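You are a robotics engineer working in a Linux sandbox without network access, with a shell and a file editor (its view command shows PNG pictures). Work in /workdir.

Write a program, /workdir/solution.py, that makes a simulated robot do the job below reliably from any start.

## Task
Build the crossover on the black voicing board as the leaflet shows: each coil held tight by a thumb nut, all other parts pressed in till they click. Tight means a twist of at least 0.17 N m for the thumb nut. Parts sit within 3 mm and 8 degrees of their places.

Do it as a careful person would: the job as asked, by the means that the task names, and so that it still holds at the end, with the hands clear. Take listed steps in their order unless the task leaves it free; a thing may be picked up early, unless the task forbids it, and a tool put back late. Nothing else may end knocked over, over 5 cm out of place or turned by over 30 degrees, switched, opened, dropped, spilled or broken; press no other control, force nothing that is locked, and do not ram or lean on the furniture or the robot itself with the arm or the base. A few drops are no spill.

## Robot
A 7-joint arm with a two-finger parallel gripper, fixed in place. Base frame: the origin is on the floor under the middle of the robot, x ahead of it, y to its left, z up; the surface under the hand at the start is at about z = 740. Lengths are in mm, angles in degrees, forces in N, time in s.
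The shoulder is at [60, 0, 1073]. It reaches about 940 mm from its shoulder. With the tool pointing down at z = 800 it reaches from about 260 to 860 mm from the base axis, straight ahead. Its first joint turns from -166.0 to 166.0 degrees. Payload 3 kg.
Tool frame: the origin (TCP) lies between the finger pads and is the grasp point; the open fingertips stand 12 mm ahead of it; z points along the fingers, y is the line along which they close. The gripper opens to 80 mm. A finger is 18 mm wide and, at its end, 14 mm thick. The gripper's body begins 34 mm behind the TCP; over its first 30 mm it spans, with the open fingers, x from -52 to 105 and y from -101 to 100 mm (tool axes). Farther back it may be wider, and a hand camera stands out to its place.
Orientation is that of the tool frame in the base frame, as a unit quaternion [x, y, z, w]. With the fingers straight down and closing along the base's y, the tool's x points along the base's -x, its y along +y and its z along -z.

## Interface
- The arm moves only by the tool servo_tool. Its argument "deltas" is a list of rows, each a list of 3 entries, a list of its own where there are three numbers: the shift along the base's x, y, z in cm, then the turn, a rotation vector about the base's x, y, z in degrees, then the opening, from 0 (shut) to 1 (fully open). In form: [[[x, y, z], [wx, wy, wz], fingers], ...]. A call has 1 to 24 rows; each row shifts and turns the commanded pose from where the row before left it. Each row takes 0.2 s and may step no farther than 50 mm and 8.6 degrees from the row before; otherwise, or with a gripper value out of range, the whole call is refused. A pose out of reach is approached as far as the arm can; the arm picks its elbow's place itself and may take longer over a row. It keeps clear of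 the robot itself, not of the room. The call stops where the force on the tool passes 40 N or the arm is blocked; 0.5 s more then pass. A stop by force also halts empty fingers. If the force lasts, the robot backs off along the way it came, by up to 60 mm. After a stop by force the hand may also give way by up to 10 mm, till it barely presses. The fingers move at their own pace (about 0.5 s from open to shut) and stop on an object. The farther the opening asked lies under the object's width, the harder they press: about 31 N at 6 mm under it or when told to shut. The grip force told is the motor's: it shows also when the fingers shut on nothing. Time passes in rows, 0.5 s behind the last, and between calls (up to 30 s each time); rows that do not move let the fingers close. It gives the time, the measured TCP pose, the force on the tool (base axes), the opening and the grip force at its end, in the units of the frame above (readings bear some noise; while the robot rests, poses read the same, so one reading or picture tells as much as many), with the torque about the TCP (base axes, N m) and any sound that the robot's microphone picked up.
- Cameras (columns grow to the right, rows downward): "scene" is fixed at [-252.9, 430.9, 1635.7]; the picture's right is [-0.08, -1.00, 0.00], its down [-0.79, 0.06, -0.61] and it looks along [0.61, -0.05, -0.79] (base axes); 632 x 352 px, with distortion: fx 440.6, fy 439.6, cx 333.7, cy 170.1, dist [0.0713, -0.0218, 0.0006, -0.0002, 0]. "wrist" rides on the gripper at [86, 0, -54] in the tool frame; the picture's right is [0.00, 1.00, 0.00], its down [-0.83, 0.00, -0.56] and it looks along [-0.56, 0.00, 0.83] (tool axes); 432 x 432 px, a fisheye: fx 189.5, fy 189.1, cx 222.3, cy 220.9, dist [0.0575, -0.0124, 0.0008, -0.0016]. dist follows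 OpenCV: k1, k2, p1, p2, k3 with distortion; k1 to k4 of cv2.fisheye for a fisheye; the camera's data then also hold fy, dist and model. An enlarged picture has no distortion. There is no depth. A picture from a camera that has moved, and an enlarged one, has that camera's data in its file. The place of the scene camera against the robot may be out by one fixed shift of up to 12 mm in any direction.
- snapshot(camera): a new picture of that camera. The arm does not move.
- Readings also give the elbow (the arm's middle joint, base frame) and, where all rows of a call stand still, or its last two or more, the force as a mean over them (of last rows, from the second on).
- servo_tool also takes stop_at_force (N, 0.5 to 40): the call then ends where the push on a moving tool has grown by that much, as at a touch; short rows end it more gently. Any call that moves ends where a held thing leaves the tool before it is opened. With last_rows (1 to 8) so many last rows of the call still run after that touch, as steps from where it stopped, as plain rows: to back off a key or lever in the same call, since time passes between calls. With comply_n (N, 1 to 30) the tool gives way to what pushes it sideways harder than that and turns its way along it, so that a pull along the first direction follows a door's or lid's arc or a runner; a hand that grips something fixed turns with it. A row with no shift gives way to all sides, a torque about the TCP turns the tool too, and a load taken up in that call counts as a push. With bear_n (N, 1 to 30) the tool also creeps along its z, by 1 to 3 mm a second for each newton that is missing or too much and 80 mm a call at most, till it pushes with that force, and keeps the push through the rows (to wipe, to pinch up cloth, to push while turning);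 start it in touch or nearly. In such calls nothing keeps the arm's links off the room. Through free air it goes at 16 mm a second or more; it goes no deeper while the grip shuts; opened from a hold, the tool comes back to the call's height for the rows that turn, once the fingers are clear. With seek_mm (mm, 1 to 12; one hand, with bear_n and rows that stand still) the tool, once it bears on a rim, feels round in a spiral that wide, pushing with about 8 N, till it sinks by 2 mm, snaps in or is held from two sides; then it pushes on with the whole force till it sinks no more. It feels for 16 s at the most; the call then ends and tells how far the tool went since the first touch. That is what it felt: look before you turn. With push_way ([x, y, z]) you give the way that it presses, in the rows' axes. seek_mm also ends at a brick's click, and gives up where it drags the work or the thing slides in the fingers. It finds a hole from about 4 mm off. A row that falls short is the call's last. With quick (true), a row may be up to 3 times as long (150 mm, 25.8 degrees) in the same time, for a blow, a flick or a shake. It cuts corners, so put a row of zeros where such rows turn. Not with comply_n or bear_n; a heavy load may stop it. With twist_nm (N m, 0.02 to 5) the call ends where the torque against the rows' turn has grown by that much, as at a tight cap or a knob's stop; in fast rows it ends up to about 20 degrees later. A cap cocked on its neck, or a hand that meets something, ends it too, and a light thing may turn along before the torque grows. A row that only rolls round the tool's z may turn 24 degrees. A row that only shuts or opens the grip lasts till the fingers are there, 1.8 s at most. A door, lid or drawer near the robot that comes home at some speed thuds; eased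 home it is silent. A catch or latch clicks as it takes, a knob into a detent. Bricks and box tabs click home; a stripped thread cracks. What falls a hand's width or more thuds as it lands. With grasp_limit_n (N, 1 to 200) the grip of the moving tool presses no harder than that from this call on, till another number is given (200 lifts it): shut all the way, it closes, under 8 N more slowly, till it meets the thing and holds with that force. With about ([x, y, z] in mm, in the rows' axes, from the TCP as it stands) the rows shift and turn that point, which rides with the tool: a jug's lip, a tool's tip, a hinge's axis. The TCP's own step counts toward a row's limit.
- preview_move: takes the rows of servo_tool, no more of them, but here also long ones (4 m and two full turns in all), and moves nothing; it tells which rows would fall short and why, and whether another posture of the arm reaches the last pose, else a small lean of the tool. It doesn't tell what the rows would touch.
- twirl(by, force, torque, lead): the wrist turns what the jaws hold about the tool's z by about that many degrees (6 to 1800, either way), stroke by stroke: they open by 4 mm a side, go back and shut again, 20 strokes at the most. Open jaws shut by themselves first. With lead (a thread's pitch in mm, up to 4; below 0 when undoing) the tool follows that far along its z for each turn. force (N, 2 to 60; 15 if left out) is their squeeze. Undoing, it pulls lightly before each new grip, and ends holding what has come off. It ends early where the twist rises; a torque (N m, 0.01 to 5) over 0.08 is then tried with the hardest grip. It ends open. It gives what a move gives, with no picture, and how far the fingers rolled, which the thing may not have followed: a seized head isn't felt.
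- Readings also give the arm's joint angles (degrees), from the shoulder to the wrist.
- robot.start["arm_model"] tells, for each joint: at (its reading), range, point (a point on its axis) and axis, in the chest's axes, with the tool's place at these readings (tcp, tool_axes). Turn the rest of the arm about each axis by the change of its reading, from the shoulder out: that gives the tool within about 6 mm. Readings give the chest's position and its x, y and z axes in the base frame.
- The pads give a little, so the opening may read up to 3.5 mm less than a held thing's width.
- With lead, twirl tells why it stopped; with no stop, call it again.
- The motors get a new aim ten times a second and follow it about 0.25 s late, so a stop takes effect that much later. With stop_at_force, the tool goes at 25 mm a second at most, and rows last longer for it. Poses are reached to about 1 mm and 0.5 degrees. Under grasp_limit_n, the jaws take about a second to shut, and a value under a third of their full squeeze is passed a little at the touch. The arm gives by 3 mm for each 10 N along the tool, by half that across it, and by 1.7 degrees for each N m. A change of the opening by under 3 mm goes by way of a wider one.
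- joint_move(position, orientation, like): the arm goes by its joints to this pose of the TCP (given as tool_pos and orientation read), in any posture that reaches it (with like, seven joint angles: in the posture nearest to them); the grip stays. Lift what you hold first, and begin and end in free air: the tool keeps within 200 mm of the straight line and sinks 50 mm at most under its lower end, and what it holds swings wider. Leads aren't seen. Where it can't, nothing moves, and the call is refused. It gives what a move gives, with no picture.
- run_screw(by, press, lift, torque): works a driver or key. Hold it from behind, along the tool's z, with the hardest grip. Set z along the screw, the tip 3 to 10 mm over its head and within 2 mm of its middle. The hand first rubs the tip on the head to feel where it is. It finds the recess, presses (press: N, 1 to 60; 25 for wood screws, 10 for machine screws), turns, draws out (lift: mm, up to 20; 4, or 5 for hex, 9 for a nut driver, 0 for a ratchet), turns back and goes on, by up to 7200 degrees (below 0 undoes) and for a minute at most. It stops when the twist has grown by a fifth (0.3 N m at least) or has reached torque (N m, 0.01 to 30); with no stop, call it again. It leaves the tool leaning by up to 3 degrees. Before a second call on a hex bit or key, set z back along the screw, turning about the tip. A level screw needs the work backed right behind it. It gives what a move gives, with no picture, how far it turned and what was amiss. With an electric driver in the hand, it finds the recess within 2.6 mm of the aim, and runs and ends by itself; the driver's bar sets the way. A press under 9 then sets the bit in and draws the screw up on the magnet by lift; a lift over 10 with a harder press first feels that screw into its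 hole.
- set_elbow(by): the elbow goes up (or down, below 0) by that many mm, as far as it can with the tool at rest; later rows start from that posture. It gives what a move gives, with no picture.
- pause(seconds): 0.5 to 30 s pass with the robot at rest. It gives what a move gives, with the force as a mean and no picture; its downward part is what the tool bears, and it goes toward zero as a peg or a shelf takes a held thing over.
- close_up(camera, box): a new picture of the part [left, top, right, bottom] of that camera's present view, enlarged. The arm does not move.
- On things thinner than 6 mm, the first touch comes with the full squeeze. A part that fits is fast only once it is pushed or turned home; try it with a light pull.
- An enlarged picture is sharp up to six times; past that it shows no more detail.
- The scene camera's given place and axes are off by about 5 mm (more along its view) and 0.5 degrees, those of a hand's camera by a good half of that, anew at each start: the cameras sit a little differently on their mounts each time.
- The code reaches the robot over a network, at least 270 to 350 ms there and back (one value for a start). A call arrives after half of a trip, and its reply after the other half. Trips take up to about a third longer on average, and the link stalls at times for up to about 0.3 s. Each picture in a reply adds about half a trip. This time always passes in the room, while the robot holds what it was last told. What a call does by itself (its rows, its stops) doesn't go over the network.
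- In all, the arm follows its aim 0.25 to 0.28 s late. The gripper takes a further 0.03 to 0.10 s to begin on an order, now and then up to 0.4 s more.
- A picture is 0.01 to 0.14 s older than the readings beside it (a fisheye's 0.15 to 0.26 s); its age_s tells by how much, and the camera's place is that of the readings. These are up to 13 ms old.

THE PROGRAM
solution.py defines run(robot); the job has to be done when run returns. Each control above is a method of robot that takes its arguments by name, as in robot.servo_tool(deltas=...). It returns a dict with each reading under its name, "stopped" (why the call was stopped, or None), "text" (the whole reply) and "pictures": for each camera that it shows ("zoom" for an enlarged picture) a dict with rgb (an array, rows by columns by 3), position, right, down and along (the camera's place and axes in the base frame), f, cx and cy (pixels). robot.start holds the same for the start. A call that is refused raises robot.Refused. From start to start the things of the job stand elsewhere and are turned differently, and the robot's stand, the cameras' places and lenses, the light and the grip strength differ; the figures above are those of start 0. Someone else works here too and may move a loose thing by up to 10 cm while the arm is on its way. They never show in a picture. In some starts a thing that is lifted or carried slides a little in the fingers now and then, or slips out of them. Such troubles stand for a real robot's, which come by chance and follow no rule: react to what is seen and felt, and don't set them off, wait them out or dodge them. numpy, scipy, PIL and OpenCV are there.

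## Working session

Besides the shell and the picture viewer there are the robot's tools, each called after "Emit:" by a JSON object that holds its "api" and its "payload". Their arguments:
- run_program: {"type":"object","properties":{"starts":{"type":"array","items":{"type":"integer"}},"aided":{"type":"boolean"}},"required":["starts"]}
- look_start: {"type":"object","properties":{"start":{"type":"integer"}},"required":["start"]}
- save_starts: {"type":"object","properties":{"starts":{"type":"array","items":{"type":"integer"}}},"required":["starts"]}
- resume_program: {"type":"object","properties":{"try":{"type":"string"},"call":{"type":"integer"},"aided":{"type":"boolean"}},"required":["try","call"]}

Start 0 reads:
time_s: 0.0
tool_pos: [334.5, 182.8, 1100.9]
orientation: [0.0, 1.0, 0.0, 0.0]
contact_force: [0.8, 0.1, 0.1]
ft_torque: [-0.02, -0.01, 0.01]
gripper_width: 80.0
grasp_force: 0.0
joint angles: [32.7, -41.4, 0.8, 151.8, 0.6, 69.6, 33.1]
elbow: [-64.3, -80.3, 1366.6]
chest position: [0.0, 0.1, 1073.1]
chest axes: [[1.0, 0.0, 0.0], [0.0, 1.0, 0.0], [0.0, 0.0, 1.0]]
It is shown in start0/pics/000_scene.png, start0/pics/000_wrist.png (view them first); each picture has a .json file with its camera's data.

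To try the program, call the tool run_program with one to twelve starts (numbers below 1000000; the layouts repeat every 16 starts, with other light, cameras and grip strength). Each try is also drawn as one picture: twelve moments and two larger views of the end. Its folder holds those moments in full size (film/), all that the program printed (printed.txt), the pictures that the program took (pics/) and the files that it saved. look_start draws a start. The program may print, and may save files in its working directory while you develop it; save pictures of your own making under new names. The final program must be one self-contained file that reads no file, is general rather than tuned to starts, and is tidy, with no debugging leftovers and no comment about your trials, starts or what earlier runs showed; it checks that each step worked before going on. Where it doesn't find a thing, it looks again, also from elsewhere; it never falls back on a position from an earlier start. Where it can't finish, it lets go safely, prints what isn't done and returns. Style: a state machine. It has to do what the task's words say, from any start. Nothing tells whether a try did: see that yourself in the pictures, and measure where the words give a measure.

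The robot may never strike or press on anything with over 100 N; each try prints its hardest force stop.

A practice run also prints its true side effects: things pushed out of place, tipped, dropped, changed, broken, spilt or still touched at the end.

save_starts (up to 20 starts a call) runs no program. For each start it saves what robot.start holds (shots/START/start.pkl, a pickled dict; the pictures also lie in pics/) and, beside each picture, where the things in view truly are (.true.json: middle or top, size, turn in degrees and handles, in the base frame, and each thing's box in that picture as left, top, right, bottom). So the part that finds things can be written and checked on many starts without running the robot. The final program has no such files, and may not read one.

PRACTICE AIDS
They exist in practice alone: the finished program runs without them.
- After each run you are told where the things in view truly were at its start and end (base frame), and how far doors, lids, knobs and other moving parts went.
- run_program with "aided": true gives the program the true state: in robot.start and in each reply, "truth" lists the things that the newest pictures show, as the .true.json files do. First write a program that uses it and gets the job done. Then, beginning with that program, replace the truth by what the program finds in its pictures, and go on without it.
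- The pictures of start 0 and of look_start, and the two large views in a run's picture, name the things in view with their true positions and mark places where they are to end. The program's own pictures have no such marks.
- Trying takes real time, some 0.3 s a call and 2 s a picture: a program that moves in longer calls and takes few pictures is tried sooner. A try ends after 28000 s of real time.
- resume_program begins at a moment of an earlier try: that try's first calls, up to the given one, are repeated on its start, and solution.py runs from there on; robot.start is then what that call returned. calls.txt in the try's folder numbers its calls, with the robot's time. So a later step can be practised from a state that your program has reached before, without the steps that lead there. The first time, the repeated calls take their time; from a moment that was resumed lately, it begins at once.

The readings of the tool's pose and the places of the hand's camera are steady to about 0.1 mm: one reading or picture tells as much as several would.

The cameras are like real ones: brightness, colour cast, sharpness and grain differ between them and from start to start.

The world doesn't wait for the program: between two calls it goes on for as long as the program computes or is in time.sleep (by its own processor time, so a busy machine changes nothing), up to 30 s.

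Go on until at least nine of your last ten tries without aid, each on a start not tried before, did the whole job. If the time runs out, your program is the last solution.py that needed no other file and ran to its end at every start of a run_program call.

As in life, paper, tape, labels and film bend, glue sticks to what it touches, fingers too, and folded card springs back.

```bash
cd /workdir; ls -laR . | head -50; cat start0/pics/*.json; nproc; free -g; python3 -c "import cv2, numpy, scipy; print(cv2.__version__, numpy.__version__, scipy.__version__)"
```

```text
.:
total 16
drwxr-xr-x  4 agent agent 4096 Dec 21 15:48 .
drwxr-xr-x 22 root  root  4096 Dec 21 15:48 ..
drwxr-xr-x  2 agent agent 4096 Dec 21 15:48 pics
drwxr-xr-x  3 agent agent 4096 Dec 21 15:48 start0

./pics:
total 8
drwxr-xr-x 2 agent agent 4096 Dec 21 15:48 .
drwxr-xr-x 4 agent agent 4096 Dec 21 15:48 ..

./start0:
total 12
drwxr-xr-x 3 agent agent 4096 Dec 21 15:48 .
drwxr-xr-x 4 agent agent 4096 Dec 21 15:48 ..
drwxr-xr-x 2 agent agent 4096 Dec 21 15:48 pics

./start0/pics:
total 572
drwxr-xr-x 2 agent agent   4096 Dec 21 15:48 .
drwxr-xr-x 3 agent agent   4096 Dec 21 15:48 ..
-rw-r--r-- 1 agent agent    277 Jan  1  1970 000_scene.json
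-rw-r--r-- 1 agent agent 316462 Jan  1  1970 000_scene.png
-rw-r--r-- 1 agent agent    269 Jan  1  1970 000_wrist.json
-rw-r--r-- 1 agent agent 249814 Jan  1  1970 000_wrist.png
{"position": [-252.9, 430.9, 1635.7], "right": [-0.0822, -0.9966, 0.0], "down": [-0.7872, 0.0649, -0.6133], "along": [0.6113, -0.0504, -0.7898], "f": 440.6, "cx": 333.7, "cy": 170.1, "fy": 439.6, "dist": [0.0713, -0.0218, 0.0006, -0.0002, 0], "model": "radial", "age_s": 0.096}{"position": [248.3, 182.6, 1154.8], "right": [0.001, 1.0, 0.0002], "down": [0.8269, -0.001, 0.5623], "along": [0.5623, -0.0004, -0.8269], "f": 189.5, "cx": 222.3, "cy": 220.9, "fy": 189.1, "dist": [0.0575, -0.0124, 0.0008, -0.0016], "model": "fisheye", "age_s": 0.178}2
               total        used        free      shared  buff/cache   available
Mem:               3           0           3           0           0           3
Swap:              0           0           0
4.12.0 2.3.5 1.16.1
```

View /workdir/start0/pics/000_scene.png

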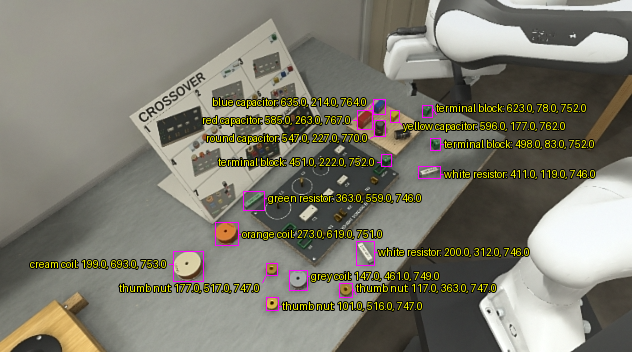

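View /workdir/start0/pics/000_wrist.png

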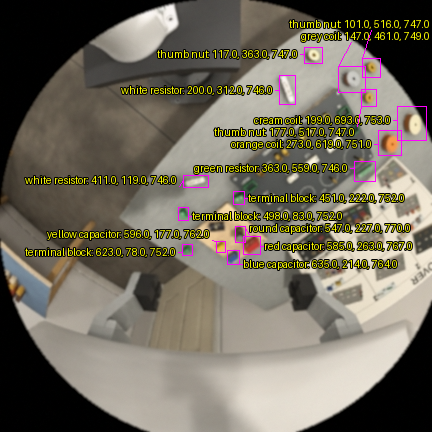

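Emit:
{"api": "save_starts", "payload": {"starts": [0,1,2,3,4,5,6,7,8,9,10,11,12,13,14,15]}}

```text
shots/0: start.pkl, pics/000_scene.true.json, pics/000_wrist.true.json
shots/1: start.pkl, pics/000_scene.true.json, pics/000_wrist.true.json
shots/2: start.pkl, pics/000_scene.true.json, pics/000_wrist.true.json
shots/3: start.pkl, pics/000_scene.true.json, pics/000_wrist.true.json
shots/4: start.pkl, pics/000_scene.true.json, pics/000_wrist.true.json
shots/5: start.pkl, pics/000_scene.true.json, pics/000_wrist.true.json
shots/6: start.pkl, pics/000_scene.true.json, pics/000_wrist.true.json
shots/7: start.pkl, pics/000_scene.true.json, pics/000_wrist.true.json
shots/8: start.pkl, pics/000_scene.true.json, pics/000_wrist.true.json
shots/9: start.pkl, pics/000_scene.true.json, pics/000_wrist.true.json
shots/10: start.pkl, pics/000_scene.true.json, pics/000_wrist.true.json
shots/11: start.pkl, pics/000_scene.true.json, pics/000_wrist.true.json
shots/12: start.pkl, pics/000_scene.true.json, pics/000_wrist.true.json
shots/13: start.pkl, pics/000_scene.true.json, pics/000_wrist.true.json
shots/14: start.pkl, pics/000_scene.true.json, pics/000_wrist.true.json
shots/15: start.pkl, pics/000_scene.true.json, pics/000_wrist.true.json
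```

Emit:
{"api": "look_start", "payload": {"start": 1}}

```text
time_s: 0.0
tool_pos: [432.8, 249.2, 1096.0]
orientation: [0.0, 1.0, 0.0, 0.0]
contact_force: [0.3, 0.4, -0.8]
ft_torque: [0.01, -0.02, -0.02]
gripper_width: 79.9
grasp_force: 0.2
joint angles: [32.8, -18.2, 0.9, 134.5, 0.3, 63.8, 33.5]
elbow: [39.5, -10.9, 1399.0]
chest position: [0.1, -0.1, 1073.0]
chest axes: [[1.0, 0.0, 0.0], [0.0, 1.0, 0.0], [0.0, 0.0, 1.0]]
pictures: runs/002_start1/pics/000_scene.png, runs/002_start1/pics/000_wrist.png
```

```bash
cd /workdir; ls shots/0 shots/0/pics runs/*; cat shots/0/pics/000_scene.true.json; echo; python3 -c "
import pickle
d=pickle.load(open('shots/0/start.pkl','rb'))
for k,v in d.items():
    if k!='pictures': print(k,':',v)
for k,v in d['pictures'].items():
    print(k,{a:(b if a!='rgb' else b.shape) for a,b in v.items()})
"
```

```text
runs/002_start1:
pics

shots/0:
pics
start.pkl

shots/0/pics:
000_scene.json
000_scene.png
000_scene.true.json
000_wrist.json
000_wrist.png
000_wrist.true.json
{"time_s": 0.0, "things": [{"name": "cream coil", "centre": [199.0, 693.0, 753.0], "size": [56.0, 56.0, 26.0], "yaw": -158.0, "tilt": 0, "foot_top_z": [740.0, 766.0], "box": [173, 251, 203, 281]}, {"name": "orange coil", "centre": [273.0, 619.0, 751.0], "size": [46.0, 46.0, 22.0], "yaw": 54.0, "tilt": 0, "foot_top_z": [740.0, 762.0], "box": [215, 222, 238, 245]}, {"name": "grey coil", "centre": [147.0, 461.0, 749.0], "size": [36.0, 36.0, 19.0], "yaw": 80.0, "tilt": 0, "foot_top_z": [740.0, 759.0], "box": [289, 270, 307, 290]}, {"name": "white resistor", "centre": [200.0, 312.0, 746.0], "size": [56.0, 12.0, 12.0], "yaw": -156.0, "tilt": 0, "foot_top_z": [740.0, 752.0], "box": [356, 241, 374, 265]}, {"name": "green resistor", "centre": [363.0, 559.0, 746.0], "size": [56.0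, 12.0, 12.0], "yaw": -51.0, "tilt": 0, "foot_top_z": [740.0, 752.0], "box": [243, 191, 264, 210]}, {"name": "white resistor", "centre": [411.0, 119.0, 746.0], "size": [56.0, 12.0, 12.0], "yaw": 105.0, "tilt": 0, "foot_top_z": [740.0, 752.0], "box": [418, 166, 440, 178]}, {"name": "terminal block", "centre": [623.0, 78.0, 752.0], "size": [22.0, 14.0, 24.0], "yaw": -47.0, "tilt": 0, "foot_top_z": [740.0, 764.0], "box": [422, 105, 432, 117]}, {"name": "terminal block", "centre": [451.0, 222.0, 752.0], "size": [22.0, 14.0, 24.0], "yaw": 121.0, "tilt": 0, "foot_top_z": [740.0, 764.0], "box": [381, 154, 391, 166]}, {"name": "terminal block", "centre": [498.0, 83.0, 752.0], "size": [22.0, 14.0, 24.0], "yaw": -162.0, "tilt": 0, "foot_top_z": [740.0, 764.0], "box": [430, 138, 440, 150]}, {"name": "thumb nut", "centre": [177.0, 517.0, 747.0], "size": [25.0, 25.0, 14.0], "yaw": 141.0, "tilt": 0, "foot_top_z": [740.0, 754.0], "box": [266, 263, 277, 275]}, {"name": "thumb nut", "centre": [117.0, 363.0, 747.0], "size": [25.0, 25.0, 14.0], "yaw": 30.0, "tilt": 0, "foot_top_z": [740.0, 754.0], "box": [339, 283, 352, 297]}, {"name": "thumb nut", "centre": [101.0, 516.0, 747.0], "size": [25.0, 25.0, 14.0], "yaw": 5.0, "tilt": 0, "foot_top_z": [740.0, 754.0], "box": [266, 297, 278, 310]}, {"name": "red capacitor", "centre": [585.0, 263.0, 767.0], "size": [42.0, 20.0, 39.0], "yaw": -45.0, "tilt": 0, "foot_top_z": [748.0, 787.0], "box": [357, 110, 372, 129]}, {"name": "blue capacitor", "centre": [635.0, 214.0, 764.0], "size": [32.0, 16.0, 33.0], "yaw": -45.0, "tilt": 0, "foot_top_z": [748.0, 781.0], "box": [373, 99, 385, 114]}, {"name": "yellow capacitor", "centre": [596.0, 177.0, 762.0], "size": [26.0, 13.0, 28.0], "yaw": -45.0, "tilt": 0, "foot_top_z": [748.0, 776.0], "box": [390, 110, 399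, 122]}, {"name": "round capacitor", "centre": [547.0, 227.0, 770.0], "size": [25.0, 25.0, 45.0], "yaw": -45.0, "tilt": 0, "foot_top_z": [748.0, 793.0], "box": [374, 120, 385, 136]}]}
stopped : None
text : time_s: 0.0
tool_pos: [334.5, 182.8, 1100.9]
orientation: [0.0, 1.0, 0.0, 0.0]
contact_force: [0.8, 0.1, 0.1]
ft_torque: [-0.02, -0.01, 0.01]
gripper_width: 80.0
grasp_force: 0.0
joint angles: [32.7, -41.4, 0.8, 151.8, 0.6, 69.6, 33.1]
elbow: [-64.3, -80.3, 1366.6]
chest position: [0.0, 0.1, 1073.1]
chest axes: [[1.0, 0.0, 0.0], [0.0, 1.0, 0.0], [0.0, 0.0, 1.0]]
time_s : 0.0
tool_pos : [334.5, 182.8, 1100.9]
orientation : [0.0, 1.0, 0.0, 0.0]
contact_force : [0.8, 0.1, 0.1]
ft_torque : [-0.02, -0.01, 0.01]
gripper_width : 80.0
grasp_force : 0.0
joint angles : [32.7, -41.4, 0.8, 151.8, 0.6, 69.6, 33.1]
elbow : [-64.3, -80.3, 1366.6]
chest position : [0.0, 0.1, 1073.1]
chest axes : [[1.0, 0.0, 0.0], [0.0, 1.0, 0.0], [0.0, 0.0, 1.0]]
arm_model : {'at': [32.74, -41.36, 0.8, 151.79, 0.57, 69.6, 33.15], 'range': [[-164.0, 164.0], [-99.0, 99.0], [-164.0, 164.0], [6.0, 174.0], [-164.0, 164.0], [-33.0, 179.0], [-209.0, 119.0]], 'point': [[60.0, 0.0, 0.0], [60.0, 0.0, 0.0], [-115.6, -112.9, 237.2], [-64.2, -78.5, 291.7], [260.8, 134.7, 234.9], [260.8, 134.7, 234.9], [334.4, 182.8, 127.9]], 'axis': [[0.0, 0.0, 1.0], [-0.5409, 0.8411, 0.0], [-0.5558, -0.3574, 0.7506], [-0.5496, 0.8353, -0.0092], [0.7846, 0.5124, -0.3491], [-0.5468, 0.8373, 0.0], [-0.0005, -0.0003, -1.0]], 'slides': [False, False, False, False, False, False, False], 'tcp': [334.4, 182.8, 27.9], 'tool_axes': [[-1.0, 0.0, 0.0005], [0.0, 1.0, -0.0003], [-0.0005, -0.0003, -1.0]]}
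scene {'position': array([-252.9,  430.9, 1635.7]), 'right': array([-0.0822, -0.9966,  0.    ]), 'down': array([-0.7872,  0.0649, -0.6133]), 'along': array([ 0.6113, -0.0504, -0.7898]), 'f': 440.6, 'cx': 333.7, 'cy': 170.1, 'fy': 439.6, 'dist': array([ 0.0713, -0.0218,  0.0006, -0.0002,  0.    ]), 'model': 'radial', 'age_s': 0.096, 'rgb': (352, 632, 3)}
wrist {'position': array([ 248.3,  182.6, 1154.8]), 'right': array([1.e-03, 1.e+00, 2.e-04]), 'down': array([ 0.8269, -0.001 ,  0.5623]), 'along': array([ 5.623e-01, -4.000e-04, -8.269e-01]), 'f': 189.5, 'cx': 222.3, 'cy': 220.9, 'fy': 189.1, 'dist': array([ 0.0575, -0.0124,  0.0008, -0.0016]), 'model': 'fisheye', 'age_s': 0.178, 'rgb': (432, 432, 3)}
```

View /workdir/runs/002_start1/pics/000_scene.png

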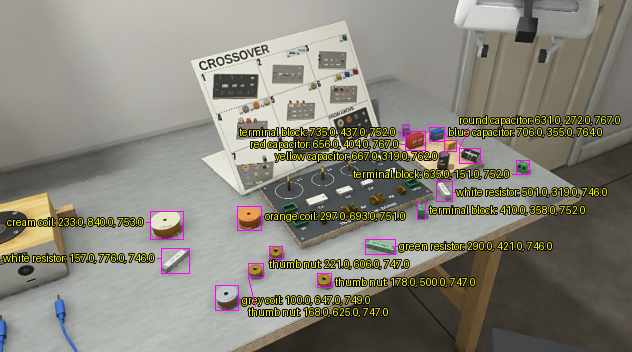

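```bash
cd /workdir; mkdir -p tmp; python3 -c "
import pickle, numpy as np, cv2
ims=[]
for s in range(16):
    d=pickle.load(open(f'shots/{s}/start.pkl','rb'))
    im=d['pictures']['scene']['rgb'][:,:,::-1].copy()
    print(s, im.shape, d['tool_pos'], d['pictures']['scene']['position'], d['pictures']['scene']['along'], d['pictures']['scene']['f'], d['pictures']['wrist']['f'], d['pictures']['wrist']['rgb'].shape)
    cv2.putText(im,str(s),(5,25),0,0.9,(0,0,255),2)
    ims.append(im)
for k in range(2):
    cv2.imwrite(f'tmp/m{k}.png',np.vstack([np.hstack(ims[8*k+2*i:8*k+2*i+2]) for i in range(4)]))
"
cat > solution.py <<'E'
import numpy as np, cv2
def run(robot):
    for i,b in enumerate([[130,10,330,230],[130,70,235,175],[200,20,305,125],[230,90,335,195],[160,130,265,235],[255,135,405,265],[335,85,440,190]]):
        r=robot.close_up(camera='scene',box=b)
        print(r['text']); print({k:{a:(v if a!='rgb' else v.shape) for a,v in p.items()} for k,p in r['pictures'].items()})
E
```

```text
0 (352, 632, 3) [334.5, 182.8, 1100.9] [-252.9  430.9 1635.7] [ 0.6113 -0.0504 -0.7898] 440.6 189.5 (432, 432, 3)
1 (352, 632, 3) [432.8, 249.2, 1096.0] [-379.8  334.7 1390.1] [ 0.7951  0.2168 -0.5663] 478.6 189.5 (432, 432, 3)
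2 (352, 632, 3) [461.8, 105.6, 1023.7] [-349.2  445.3 1513.7] [ 0.7333 -0.0412 -0.6787] 443.8 189.5 (432, 432, 3)
3 (352, 632, 3) [262.4, 411.3, 1075.2] [ 454.4 -334.8 1361. ] [-0.1534  0.784  -0.6016] 359.4 189.5 (432, 432, 3)
4 (352, 632, 3) [374.1, 373.8, 1028.9] [ 141.5 -294.1 1646.6] [ 0.3779  0.4021 -0.834 ] 391.5 189.5 (432, 432, 3)
5 (352, 632, 3) [246.2, 385.6, 1050.4] [ 233.7 -385.2 1598.3] [ 0.3697  0.5157 -0.7729] 357.7 189.5 (432, 432, 3)
6 (352, 632, 3) [173.2, 337.8, 1031.5] [ 527.4  -90.6 1575.1] [-0.3525  0.5474 -0.759 ] 356.7 189.5 (432, 432, 3)
7 (352, 632, 3) [389.5, 289.5, 1004.7] [ -26.1 -812.1 1666.3] [ 0.41    0.6594 -0.6301] 478.6 189.5 (432, 432, 3)
8 (352, 632, 3) [467.4, 130.2, 1013.8] [-343.1  498.3 1507.9] [ 0.7303  0.0142 -0.683 ] 439.4 189.5 (432, 432, 3)
9 (352, 632, 3) [511.4, 185.3, 1087.8] [-442.7  746.6 1361.5] [ 0.7749 -0.2717 -0.5706] 375.2 189.5 (432, 432, 3)
10 (352, 632, 3) [141.9, -492.8, 1045.4] [ 721.4  484.2 1410.6] [-0.4    -0.7208 -0.5661] 456.0 189.5 (432, 432, 3)
11 (352, 632, 3) [366.2, 423.6, 1045.6] [-357.3  573.  1482.9] [ 0.7099  0.0048 -0.7042] 414.5 189.5 (432, 432, 3)
12 (352, 632, 3) [360.8, 304.5, 1062.2] [-449.   640.4 1418.2] [ 0.7735 -0.2028 -0.6004] 446.7 189.5 (432, 432, 3)
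13 (352, 632, 3) [368.1, -146.8, 1065.1] [-223.5 -761.  1533.1] [ 0.6065  0.3744 -0.7014] 365.9 189.5 (432, 432, 3)
14 (352, 632, 3) [212.4, 439.7, 1015.9] [ 558.9 -535.6 1814.4] [-0.1714  0.6586 -0.7327] 456.8 189.5 (432, 432, 3)
15 (352, 632, 3) [408.7, 261.7, 1058.6] [  41.2 -399.7 1479.3] [ 0.4348  0.6093 -0.6632] 394.6 189.5 (432, 432, 3)
```

Emit:
{"api": "run_program", "payload": {"starts": [0], "aided": true}}

```text
start 0: the program ran to its end; ended at 4 s after 7 calls; force stops 0; side effects: none; picture: runs/003_start0/film.png
truly, at the start (base frame, mm): cream coil middle [199.0, 693.0, 753.0], turned -158.0 degrees; orange coil middle [273.0, 619.0, 751.0], turned 54.0 degrees; grey coil middle [147.0, 461.0, 749.0], turned 80.0 degrees; white resistor middle [200.0, 312.0, 746.0], turned -156.0 degrees; green resistor middle [363.0, 559.0, 746.0], turned -51.0 degrees; white resistor middle [411.0, 119.0, 746.0], turned 105.0 degrees; terminal block middle [623.0, 78.0, 752.0], turned -47.0 degrees; terminal block middle [451.0, 222.0, 752.0], turned 121.0 degrees; terminal block middle [498.0, 83.0, 752.0], turned -162.0 degrees; thumb nut middle [177.0, 517.0, 747.0], turned 141.0 degrees; thumb nut middle [117.0, 363.0, 747.0], turned 30.0 degrees; thumb nut middle [101.0, 516.0, 747.0], turned 5.0 degrees; red capacitor middle [585.0, 263.0, 767.0], turned -45.0 degrees; blue capacitor middle [635.0, 214.0, 764.0], turned -45.0 degrees; yellow capacitor middle [596.0, 177.0, 762.0], turned -45.0 degrees; round capacitor middle [547.0, 227.0, 770.0], turned -45.0 degrees
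truly, at the end (base frame, mm): cream coil middle [199.0, 693.0, 753.0], turned -158.0 degrees; orange coil middle [273.0, 619.0, 751.0], turned 54.0 degrees; grey coil middle [147.0, 461.0, 749.0], turned 80.0 degrees; white resistor middle [200.0, 312.0, 746.0], turned -156.0 degrees; green resistor middle [363.0, 559.0, 746.0], turned -51.0 degrees; white resistor middle [411.0, 119.0, 746.0], turned 105.0 degrees; terminal block middle [623.0, 78.0, 752.0], turned -47.0 degrees; terminal block middle [451.0, 222.0, 752.0], turned 121.0 degrees; terminal block middle [498.0, 83.0, 752.0], turned -162.0 degrees; thumb nut middle [177.0, 517.0, 747.0], turned 141.0 degrees; thumb nut middle [117.0, 363.0, 747.0], turned 30.0 degrees; thumb nut middle [101.0, 516.0, 747.0], turned 5.0 degrees; red capacitor middle [585.0, 263.0, 767.0], turned -45.0 degrees; blue capacitor middle [635.0, 214.0, 764.0], turned -45.0 degrees; yellow capacitor middle [596.0, 177.0, 762.0], turned -45.0 degrees; round capacitor middle [547.0, 227.0, 770.0], turned -45.0 degrees
1.60 times; it has an f, cx and cy of its own
{'zoom': {'position': array([-252.9,  430.9, 1635.7]), 'right': array([-0.0822, -0.9966,  0.    ]), 'down': array([-0.7872,  0.0649, -0.6133]), 'along': array([ 0.6113, -0.0504, -0.7898]), 'f': 706.1, 'cx': 479.6, 'cy': 254.9, 'age_s': 0.106, 'rgb': (351, 632, 3)}}
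3.36 times; it has an f, cx and cy of its own
{'zoom': {'position': array([-252.9,  430.9, 1635.7]), 'right': array([-0.0822, -0.9966,  0.    ]), 'down': array([-0.7872,  0.0649, -0.6133]), 'along': array([ 0.6113, -0.0504, -0.7898]), 'f': 1479.4, 'cx': 817.7, 'cy': 334.7, 'age_s': 0.106, 'rgb': (351, 632, 3)}}
3.36 times; it has an f, cx and cy of its own
{'zoom': {'position': array([-252.9,  430.9, 1635.7]), 'right': array([-0.0822, -0.9966,  0.    ]), 'down': array([-0.7872,  0.0649, -0.6133]), 'along': array([ 0.6113, -0.0504, -0.7898]), 'f': 1481.7, 'cx': 587.0, 'cy': 501.9, 'age_s': 0.099, 'rgb': (351, 632, 3)}}
3.34 times; it has an f, cx and cy of its own
{'zoom': {'position': array([-252.9,  430.9, 1635.7]), 'right': array([-0.0822, -0.9966,  0.    ]), 'down': array([-0.7872,  0.0649, -0.6133]), 'along': array([ 0.6113, -0.0504, -0.7898]), 'f': 1472.4, 'cx': 486.2, 'cy': 267.6, 'age_s': 0.08, 'rgb': (351, 632, 3)}}
3.35 times; it has an f, cx and cy of its own
{'zoom': {'position': array([-252.9,  430.9, 1635.7]), 'right': array([-0.0822, -0.9966,  0.    ]), 'down': array([-0.7872,  0.0649, -0.6133]), 'along': array([ 0.6113, -0.0504, -0.7898]), 'f': 1474.7, 'cx': 718.0, 'cy': 134.1, 'age_s': 0.11, 'rgb': (351, 632, 3)}}
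2.70 times; it has an f, cx and cy of its own
{'zoom': {'position': array([-252.9,  430.9, 1635.7]), 'right': array([-0.0822, -0.9966,  0.    ]), 'down': array([-0.7872,  0.0649, -0.6133]), 'along': array([ 0.6113, -0.0504, -0.7898]), 'f': 1190.6, 'cx': 325.8, 'cy': 94.9, 'age_s': 0.09, 'rgb': (351, 632, 3)}}
3.34 times; it has an f, cx and cy of its own
{'zoom': {'position': array([-252.9,  430.9, 1635.7]), 'right': array([-0.0822, -0.9966,  0.    ]), 'down': array([-0.7872,  0.0649, -0.6133]), 'along': array([ 0.6113, -0.0504, -0.7898]), 'f': 1472.4, 'cx': 136.8, 'cy': 284.5, 'age_s': 0.1, 'rgb': (351, 632, 3)}}
```

View /workdir/tmp/m0.png

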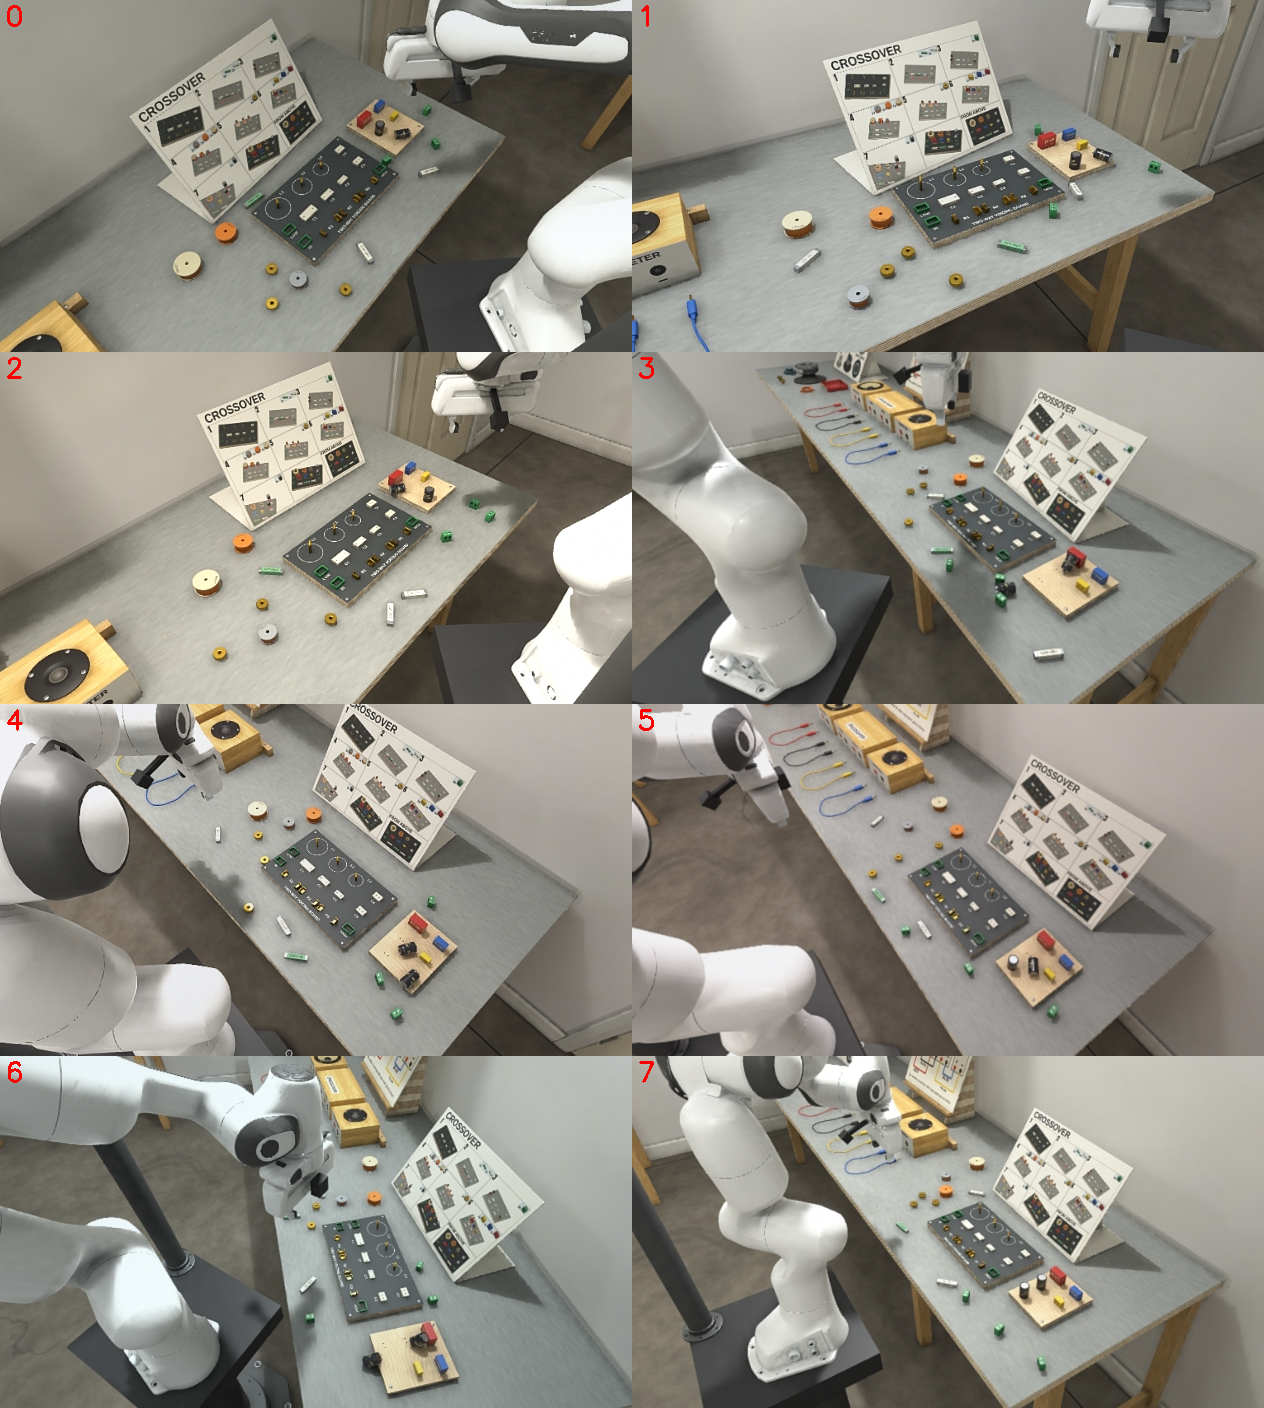

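View /workdir/tmp/m1.png

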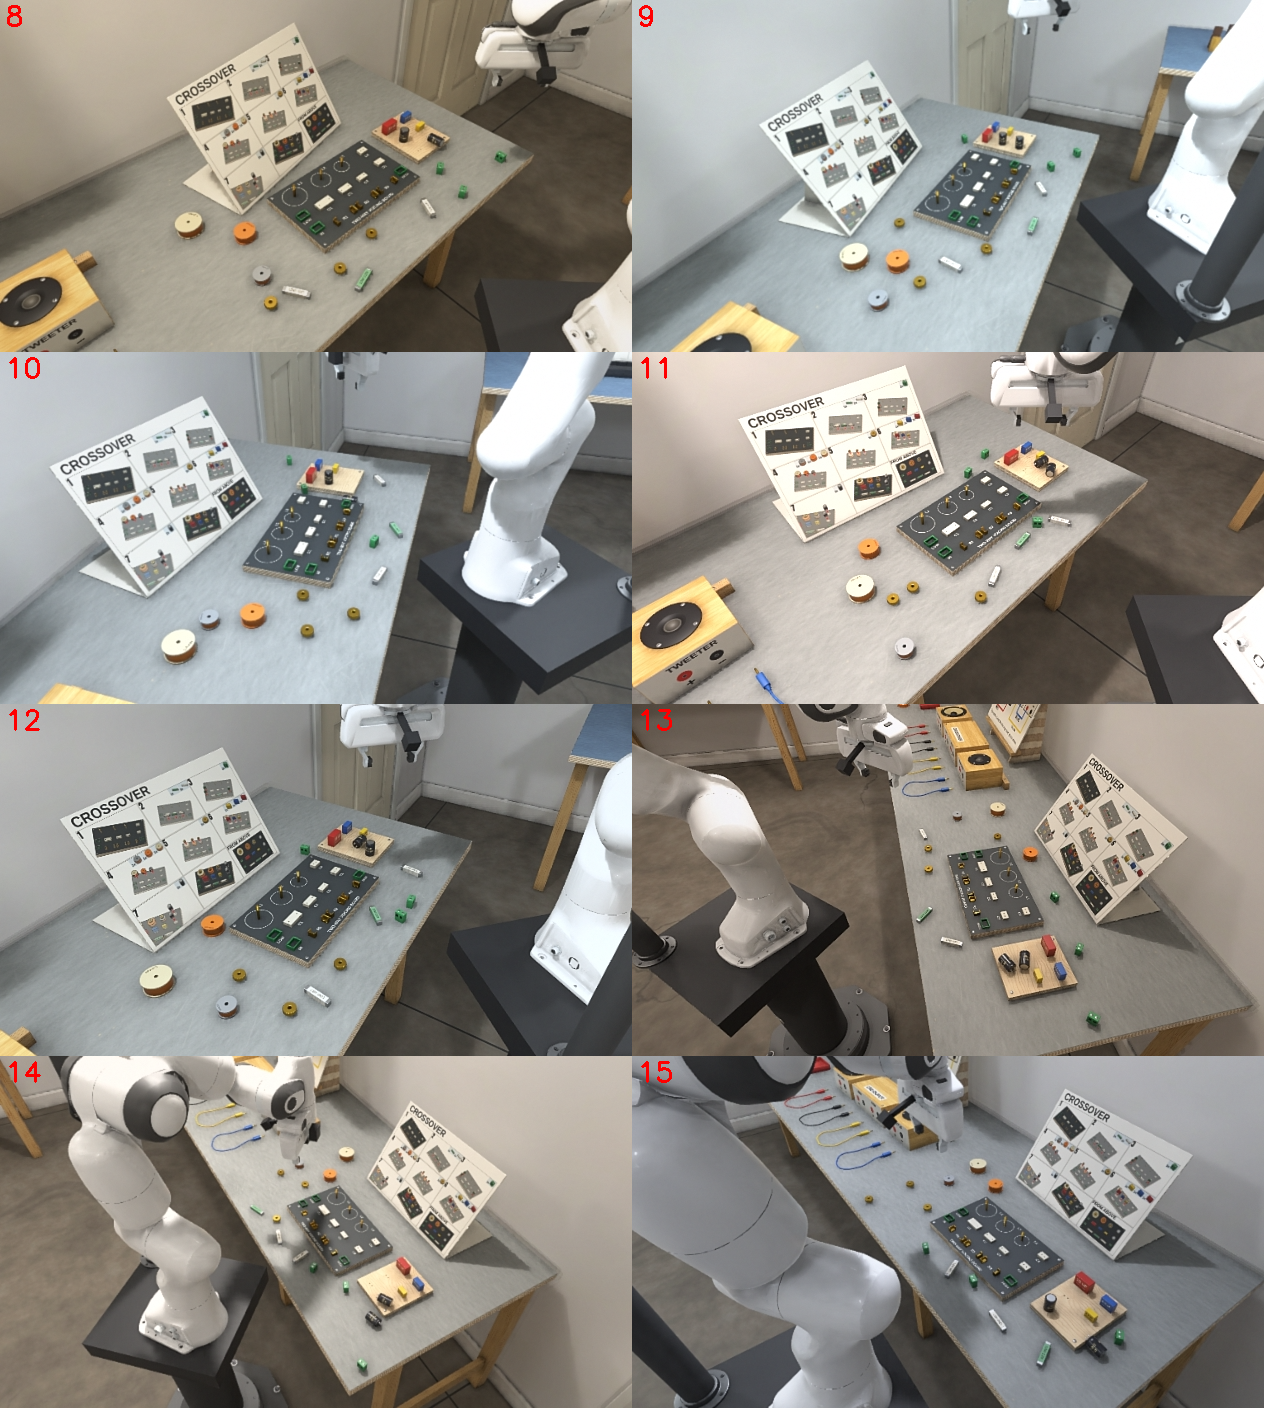

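```bash
cd /workdir; ls runs/003_start0 runs/003_start0/pics; python3 -c "
import json
for s in range(16):
    t=json.load(open(f'shots/{s}/pics/000_scene.true.json'))['things']
    t2=json.load(open(f'shots/{s}/pics/000_wrist.true.json'))['things']
    print(s,len(t),len(t2),[ (x['name'],x['centre'],x['size'],x['yaw'],x['tilt'],x['foot_top_z']) for x in t if 'round' in x['name'] or x['tilt']!=0 or x['name'].split()[-1] not in ('coil','resistor','block','nut','capacitor')])
"
python3 -c "
import cv2,glob,numpy as np
f=sorted(glob.glob('runs/003_start0/pics/*zoom.png'));print(f)
ims=[cv2.imread(x) for x in f]
ims.append(ims[0]*0)
cv2.imwrite('tmp/a.png',np.vstack([np.hstack(ims[2*i:2*i+2]) for i in range(4)]))
"
```

```text
runs/003_start0:
calls.txt
film
film.png
pics
printed.txt
solution.py

runs/003_start0/pics:
000_scene.json
000_scene.png
000_wrist.json
000_wrist.png
001_zoom.json
001_zoom.png
002_zoom.json
002_zoom.png
003_zoom.json
003_zoom.png
004_zoom.json
004_zoom.png
005_zoom.json
005_zoom.png
006_zoom.json
006_zoom.png
007_zoom.json
007_zoom.png
0 16 16 [('round capacitor', [547.0, 227.0, 770.0], [25.0, 25.0, 45.0], -45.0, 0, [748.0, 793.0])]
1 16 16 [('round capacitor', [631.0, 272.0, 767.0], [25.0, 25.0, 45.0], 155.0, 90, [753.0, 782.0])]
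2 16 16 [('round capacitor', [581.0, 226.0, 767.0], [25.0, 25.0, 45.0], 9.0, 90, [753.0, 782.0])]
3 16 16 [('round capacitor', [568.0, 305.0, 774.0], [25.0, 25.0, 45.0], -36.0, 42, [749.0, 800.0])]
4 16 16 [('round capacitor', [487.0, -203.0, 767.0], [25.0, 25.0, 45.0], 86.0, 90, [753.0, 782.0])]
5 16 16 [('round capacitor', [582.0, -157.0, 768.0], [25.0, 25.0, 45.0], 139.0, 90, [751.0, 784.0])]
6 16 16 [('round capacitor', [500.0, 304.0, 774.0], [25.0, 25.0, 45.0], -54.0, 35, [748.0, 801.0])]
7 16 16 [('round capacitor', [597.0, -176.0, 770.0], [25.0, 25.0, 45.0], -90.0, 0, [748.0, 793.0])]
8 16 16 [('round capacitor', [582.0, 333.0, 770.0], [25.0, 25.0, 45.0], -45.0, 0, [748.0, 793.0])]
9 16 16 [('round capacitor', [476.0, 298.0, 770.0], [25.0, 25.0, 45.0], -45.0, 0, [748.0, 793.0])]
10 16 16 [('round capacitor', [192.0, -511.0, 770.0], [25.0, 25.0, 45.0], -135.0, 0, [748.0, 793.0])]
11 16 16 [('round capacitor', [602.0, 357.0, 767.0], [25.0, 25.0, 45.0], -136.0, 90, [753.0, 782.0])]
12 16 16 [('round capacitor', [519.0, 310.0, 768.0], [25.0, 25.0, 45.0], -137.0, 90, [750.0, 785.0])]
13 16 16 [('round capacitor', [239.0, -595.0, 768.0], [25.0, 25.0, 45.0], -23.0, 90, [755.0, 780.0])]
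14 16 16 [('round capacitor', [518.0, 176.0, 768.0], [25.0, 25.0, 45.0], 72.0, 90, [755.0, 780.0])]
15 16 16 [('round capacitor', [505.0, -195.0, 754.0], [25.0, 25.0, 45.0], 0.0, 95, [740.0, 769.0])]
['runs/003_start0/pics/001_zoom.png', 'runs/003_start0/pics/002_zoom.png', 'runs/003_start0/pics/003_zoom.png', 'runs/003_start0/pics/004_zoom.png', 'runs/003_start0/pics/005_zoom.png', 'runs/003_start0/pics/006_zoom.png', 'runs/003_start0/pics/007_zoom.png']
```

View /workdir/tmp/a.png

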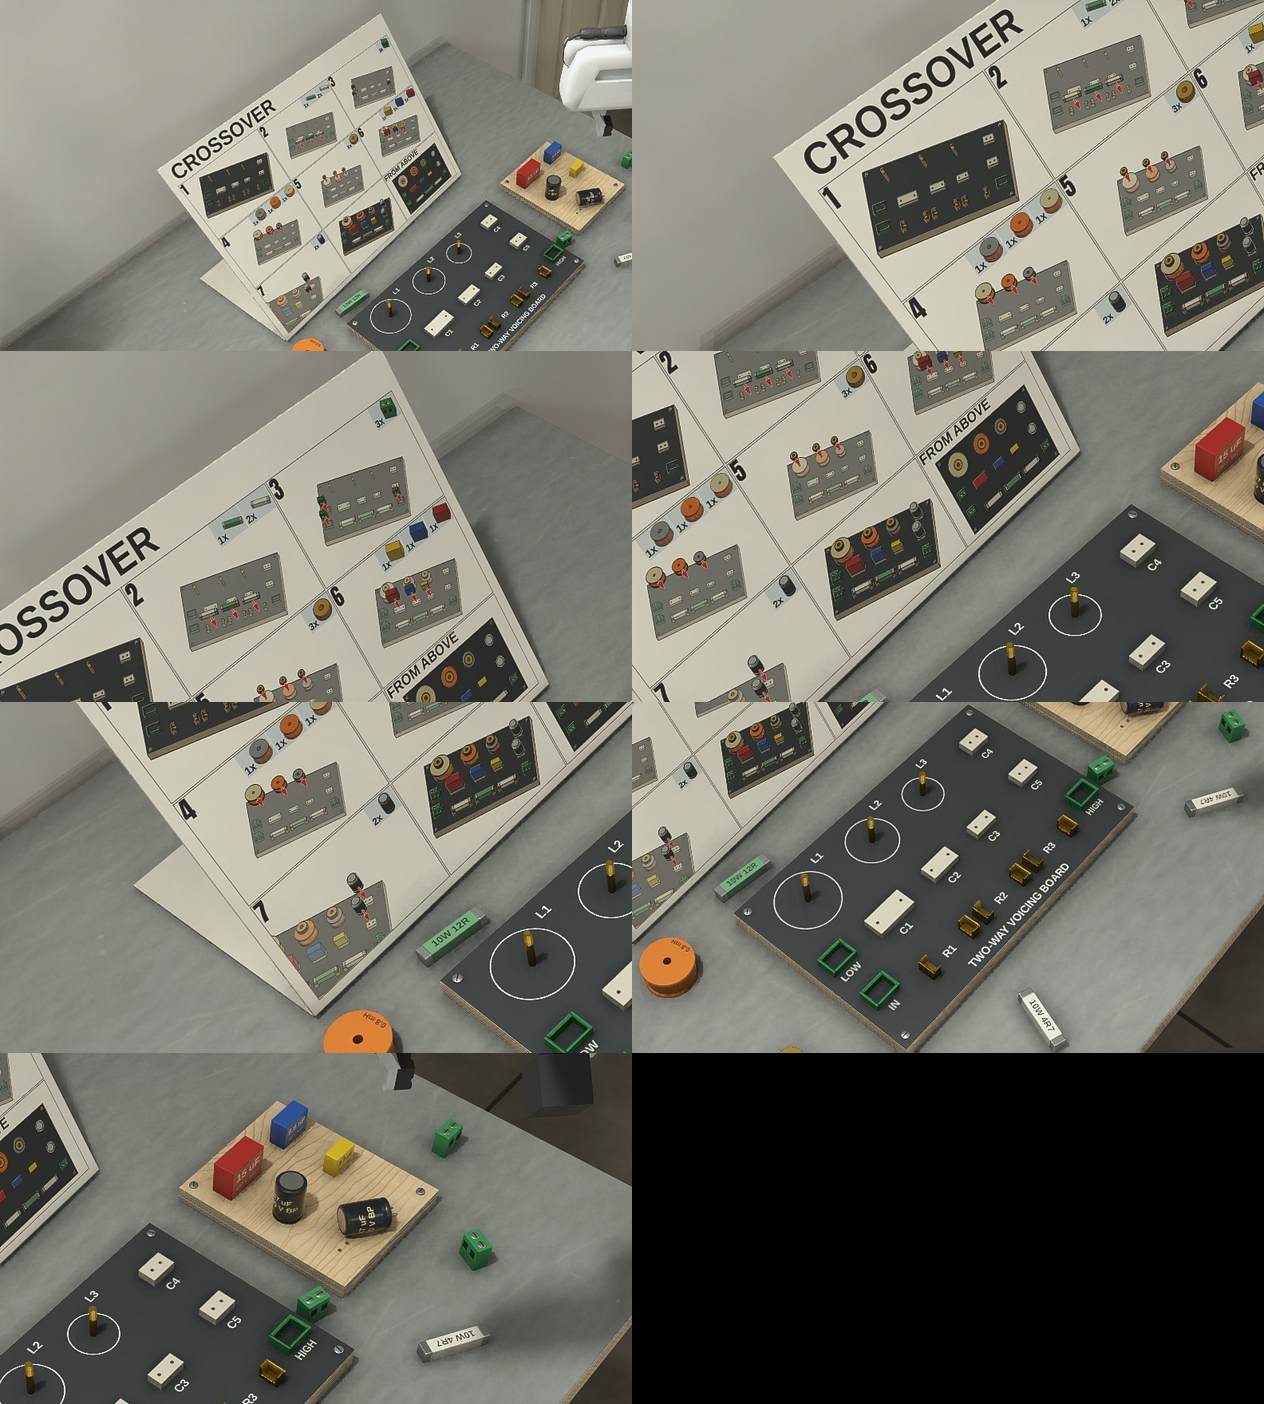

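View /workdir/runs/003_start0/film.png

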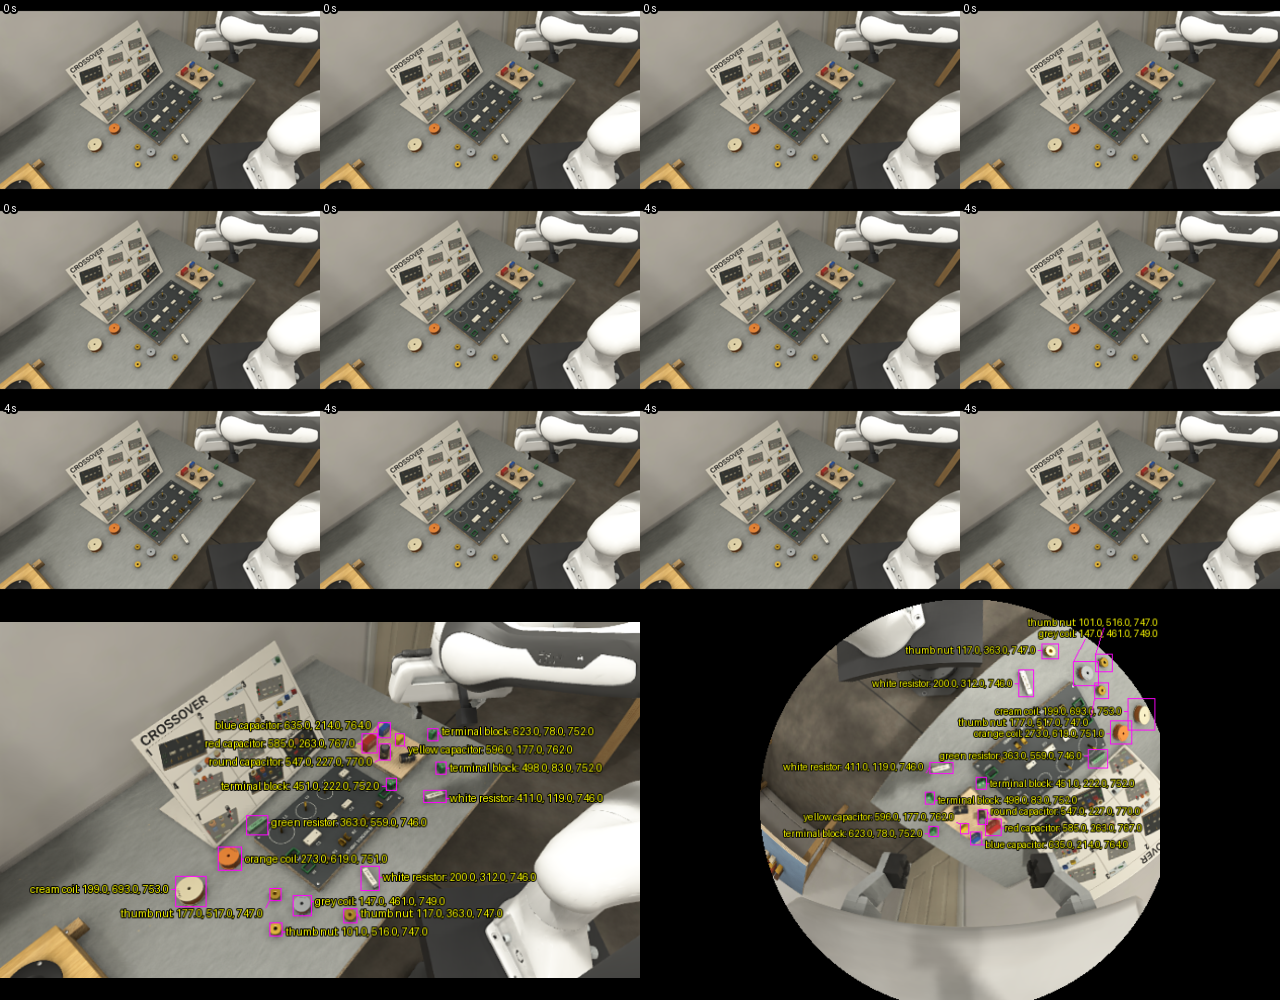

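```bash
cd /workdir; cat runs/003_start0/calls.txt | head -4; cat > lib0.py <<'E'
import numpy as np, cv2, time
from scipy.spatial.transform import Rotation as Rot
CAM=np.array([86.,0,-54])
def Rdown(yaw):
    return Rot.from_euler('z',yaw,degrees=True)*Rot.from_quat([0,1,0,0])
class Arm:
    def __init__(s,robot):
        s.robot=robot; s.r=robot.start; s.open=1.0
    @property
    def p(s): return np.array(s.r['tool_pos'],float)
    @property
    def R(s): return Rot.from_quat(s.r['orientation'])
    def rows(s,p,R,step=45,turn=8):
        d=np.array(p,float)-s.p; w=(R*s.R.inv()).as_rotvec(degrees=True)
        n=int(max(1,np.ceil(np.linalg.norm(d)/step),np.ceil(np.linalg.norm(w)/turn)))
        return [[list(d/n/10),list(w/n),s.open]]*n
    def go(s,p,R,**k):
        rows=s.rows(p,R)
        for i in range(0,len(rows),24):
            t=time.time()
            s.r=s.robot.servo_tool(deltas=rows[i:i+24],**k)
            print('real',time.time()-t)
        return s.r
    def campose(s,target,along,dist):
        along=np.array(along,float); along/=np.linalg.norm(along)
        right=np.cross(along,[0,0,1.]); right/=np.linalg.norm(right)
        return along,right
def pix(pic,P):
    d=np.array(P,float)-pic['position']
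    x,y,z=d@pic['right'],d@pic['down'],d@pic['along']
    if pic.get('model')=='fisheye':
        r=np.hypot(x,y); th=np.arctan2(r,z); k=pic['dist']
        td=th*(1+k[0]*th**2+k[1]*th**4+k[2]*th**6+k[3]*th**8)
        return np.array([pic['cx']+pic['f']*td*x/r,pic['cy']+pic['fy']*td*y/r])
    return np.array([pic['cx']+pic['f']*x/z,pic['cy']+pic['f']*y/z])
E
cat lib0.py > solution.py; cat >> solution.py <<'E'
def run(robot):
    a=Arm(robot)
    r=a.go([330,400,1000],Rdown(45))
    print(r['text']); print(r.keys(), r['pictures'].keys(), type(r['pictures']), type(r['pictures']['wrist']))
    R=Rdown(45)*Rot.from_euler('y',-15,degrees=True)
    r=a.go([380,450,960],R)
    print(r['text'])
    for b in ([116,116,316,316],[140,140,240,240],[200,140,300,240],[140,200,240,300],[200,200,300,300],[0,0,432,432],[0,150,130,280]):
        t=time.time()
        r=robot.close_up(camera='wrist',box=b)
        print(time.time()-t,r['text']); print({k:{a:(v if a!='rgb' else v.shape) for a,v in p.items()} for k,p in r['pictures'].items()})
E
```

```text
1 0.2 s close_up
2 0.7 s close_up
3 1.3 s close_up
4 1.9 s close_up
```

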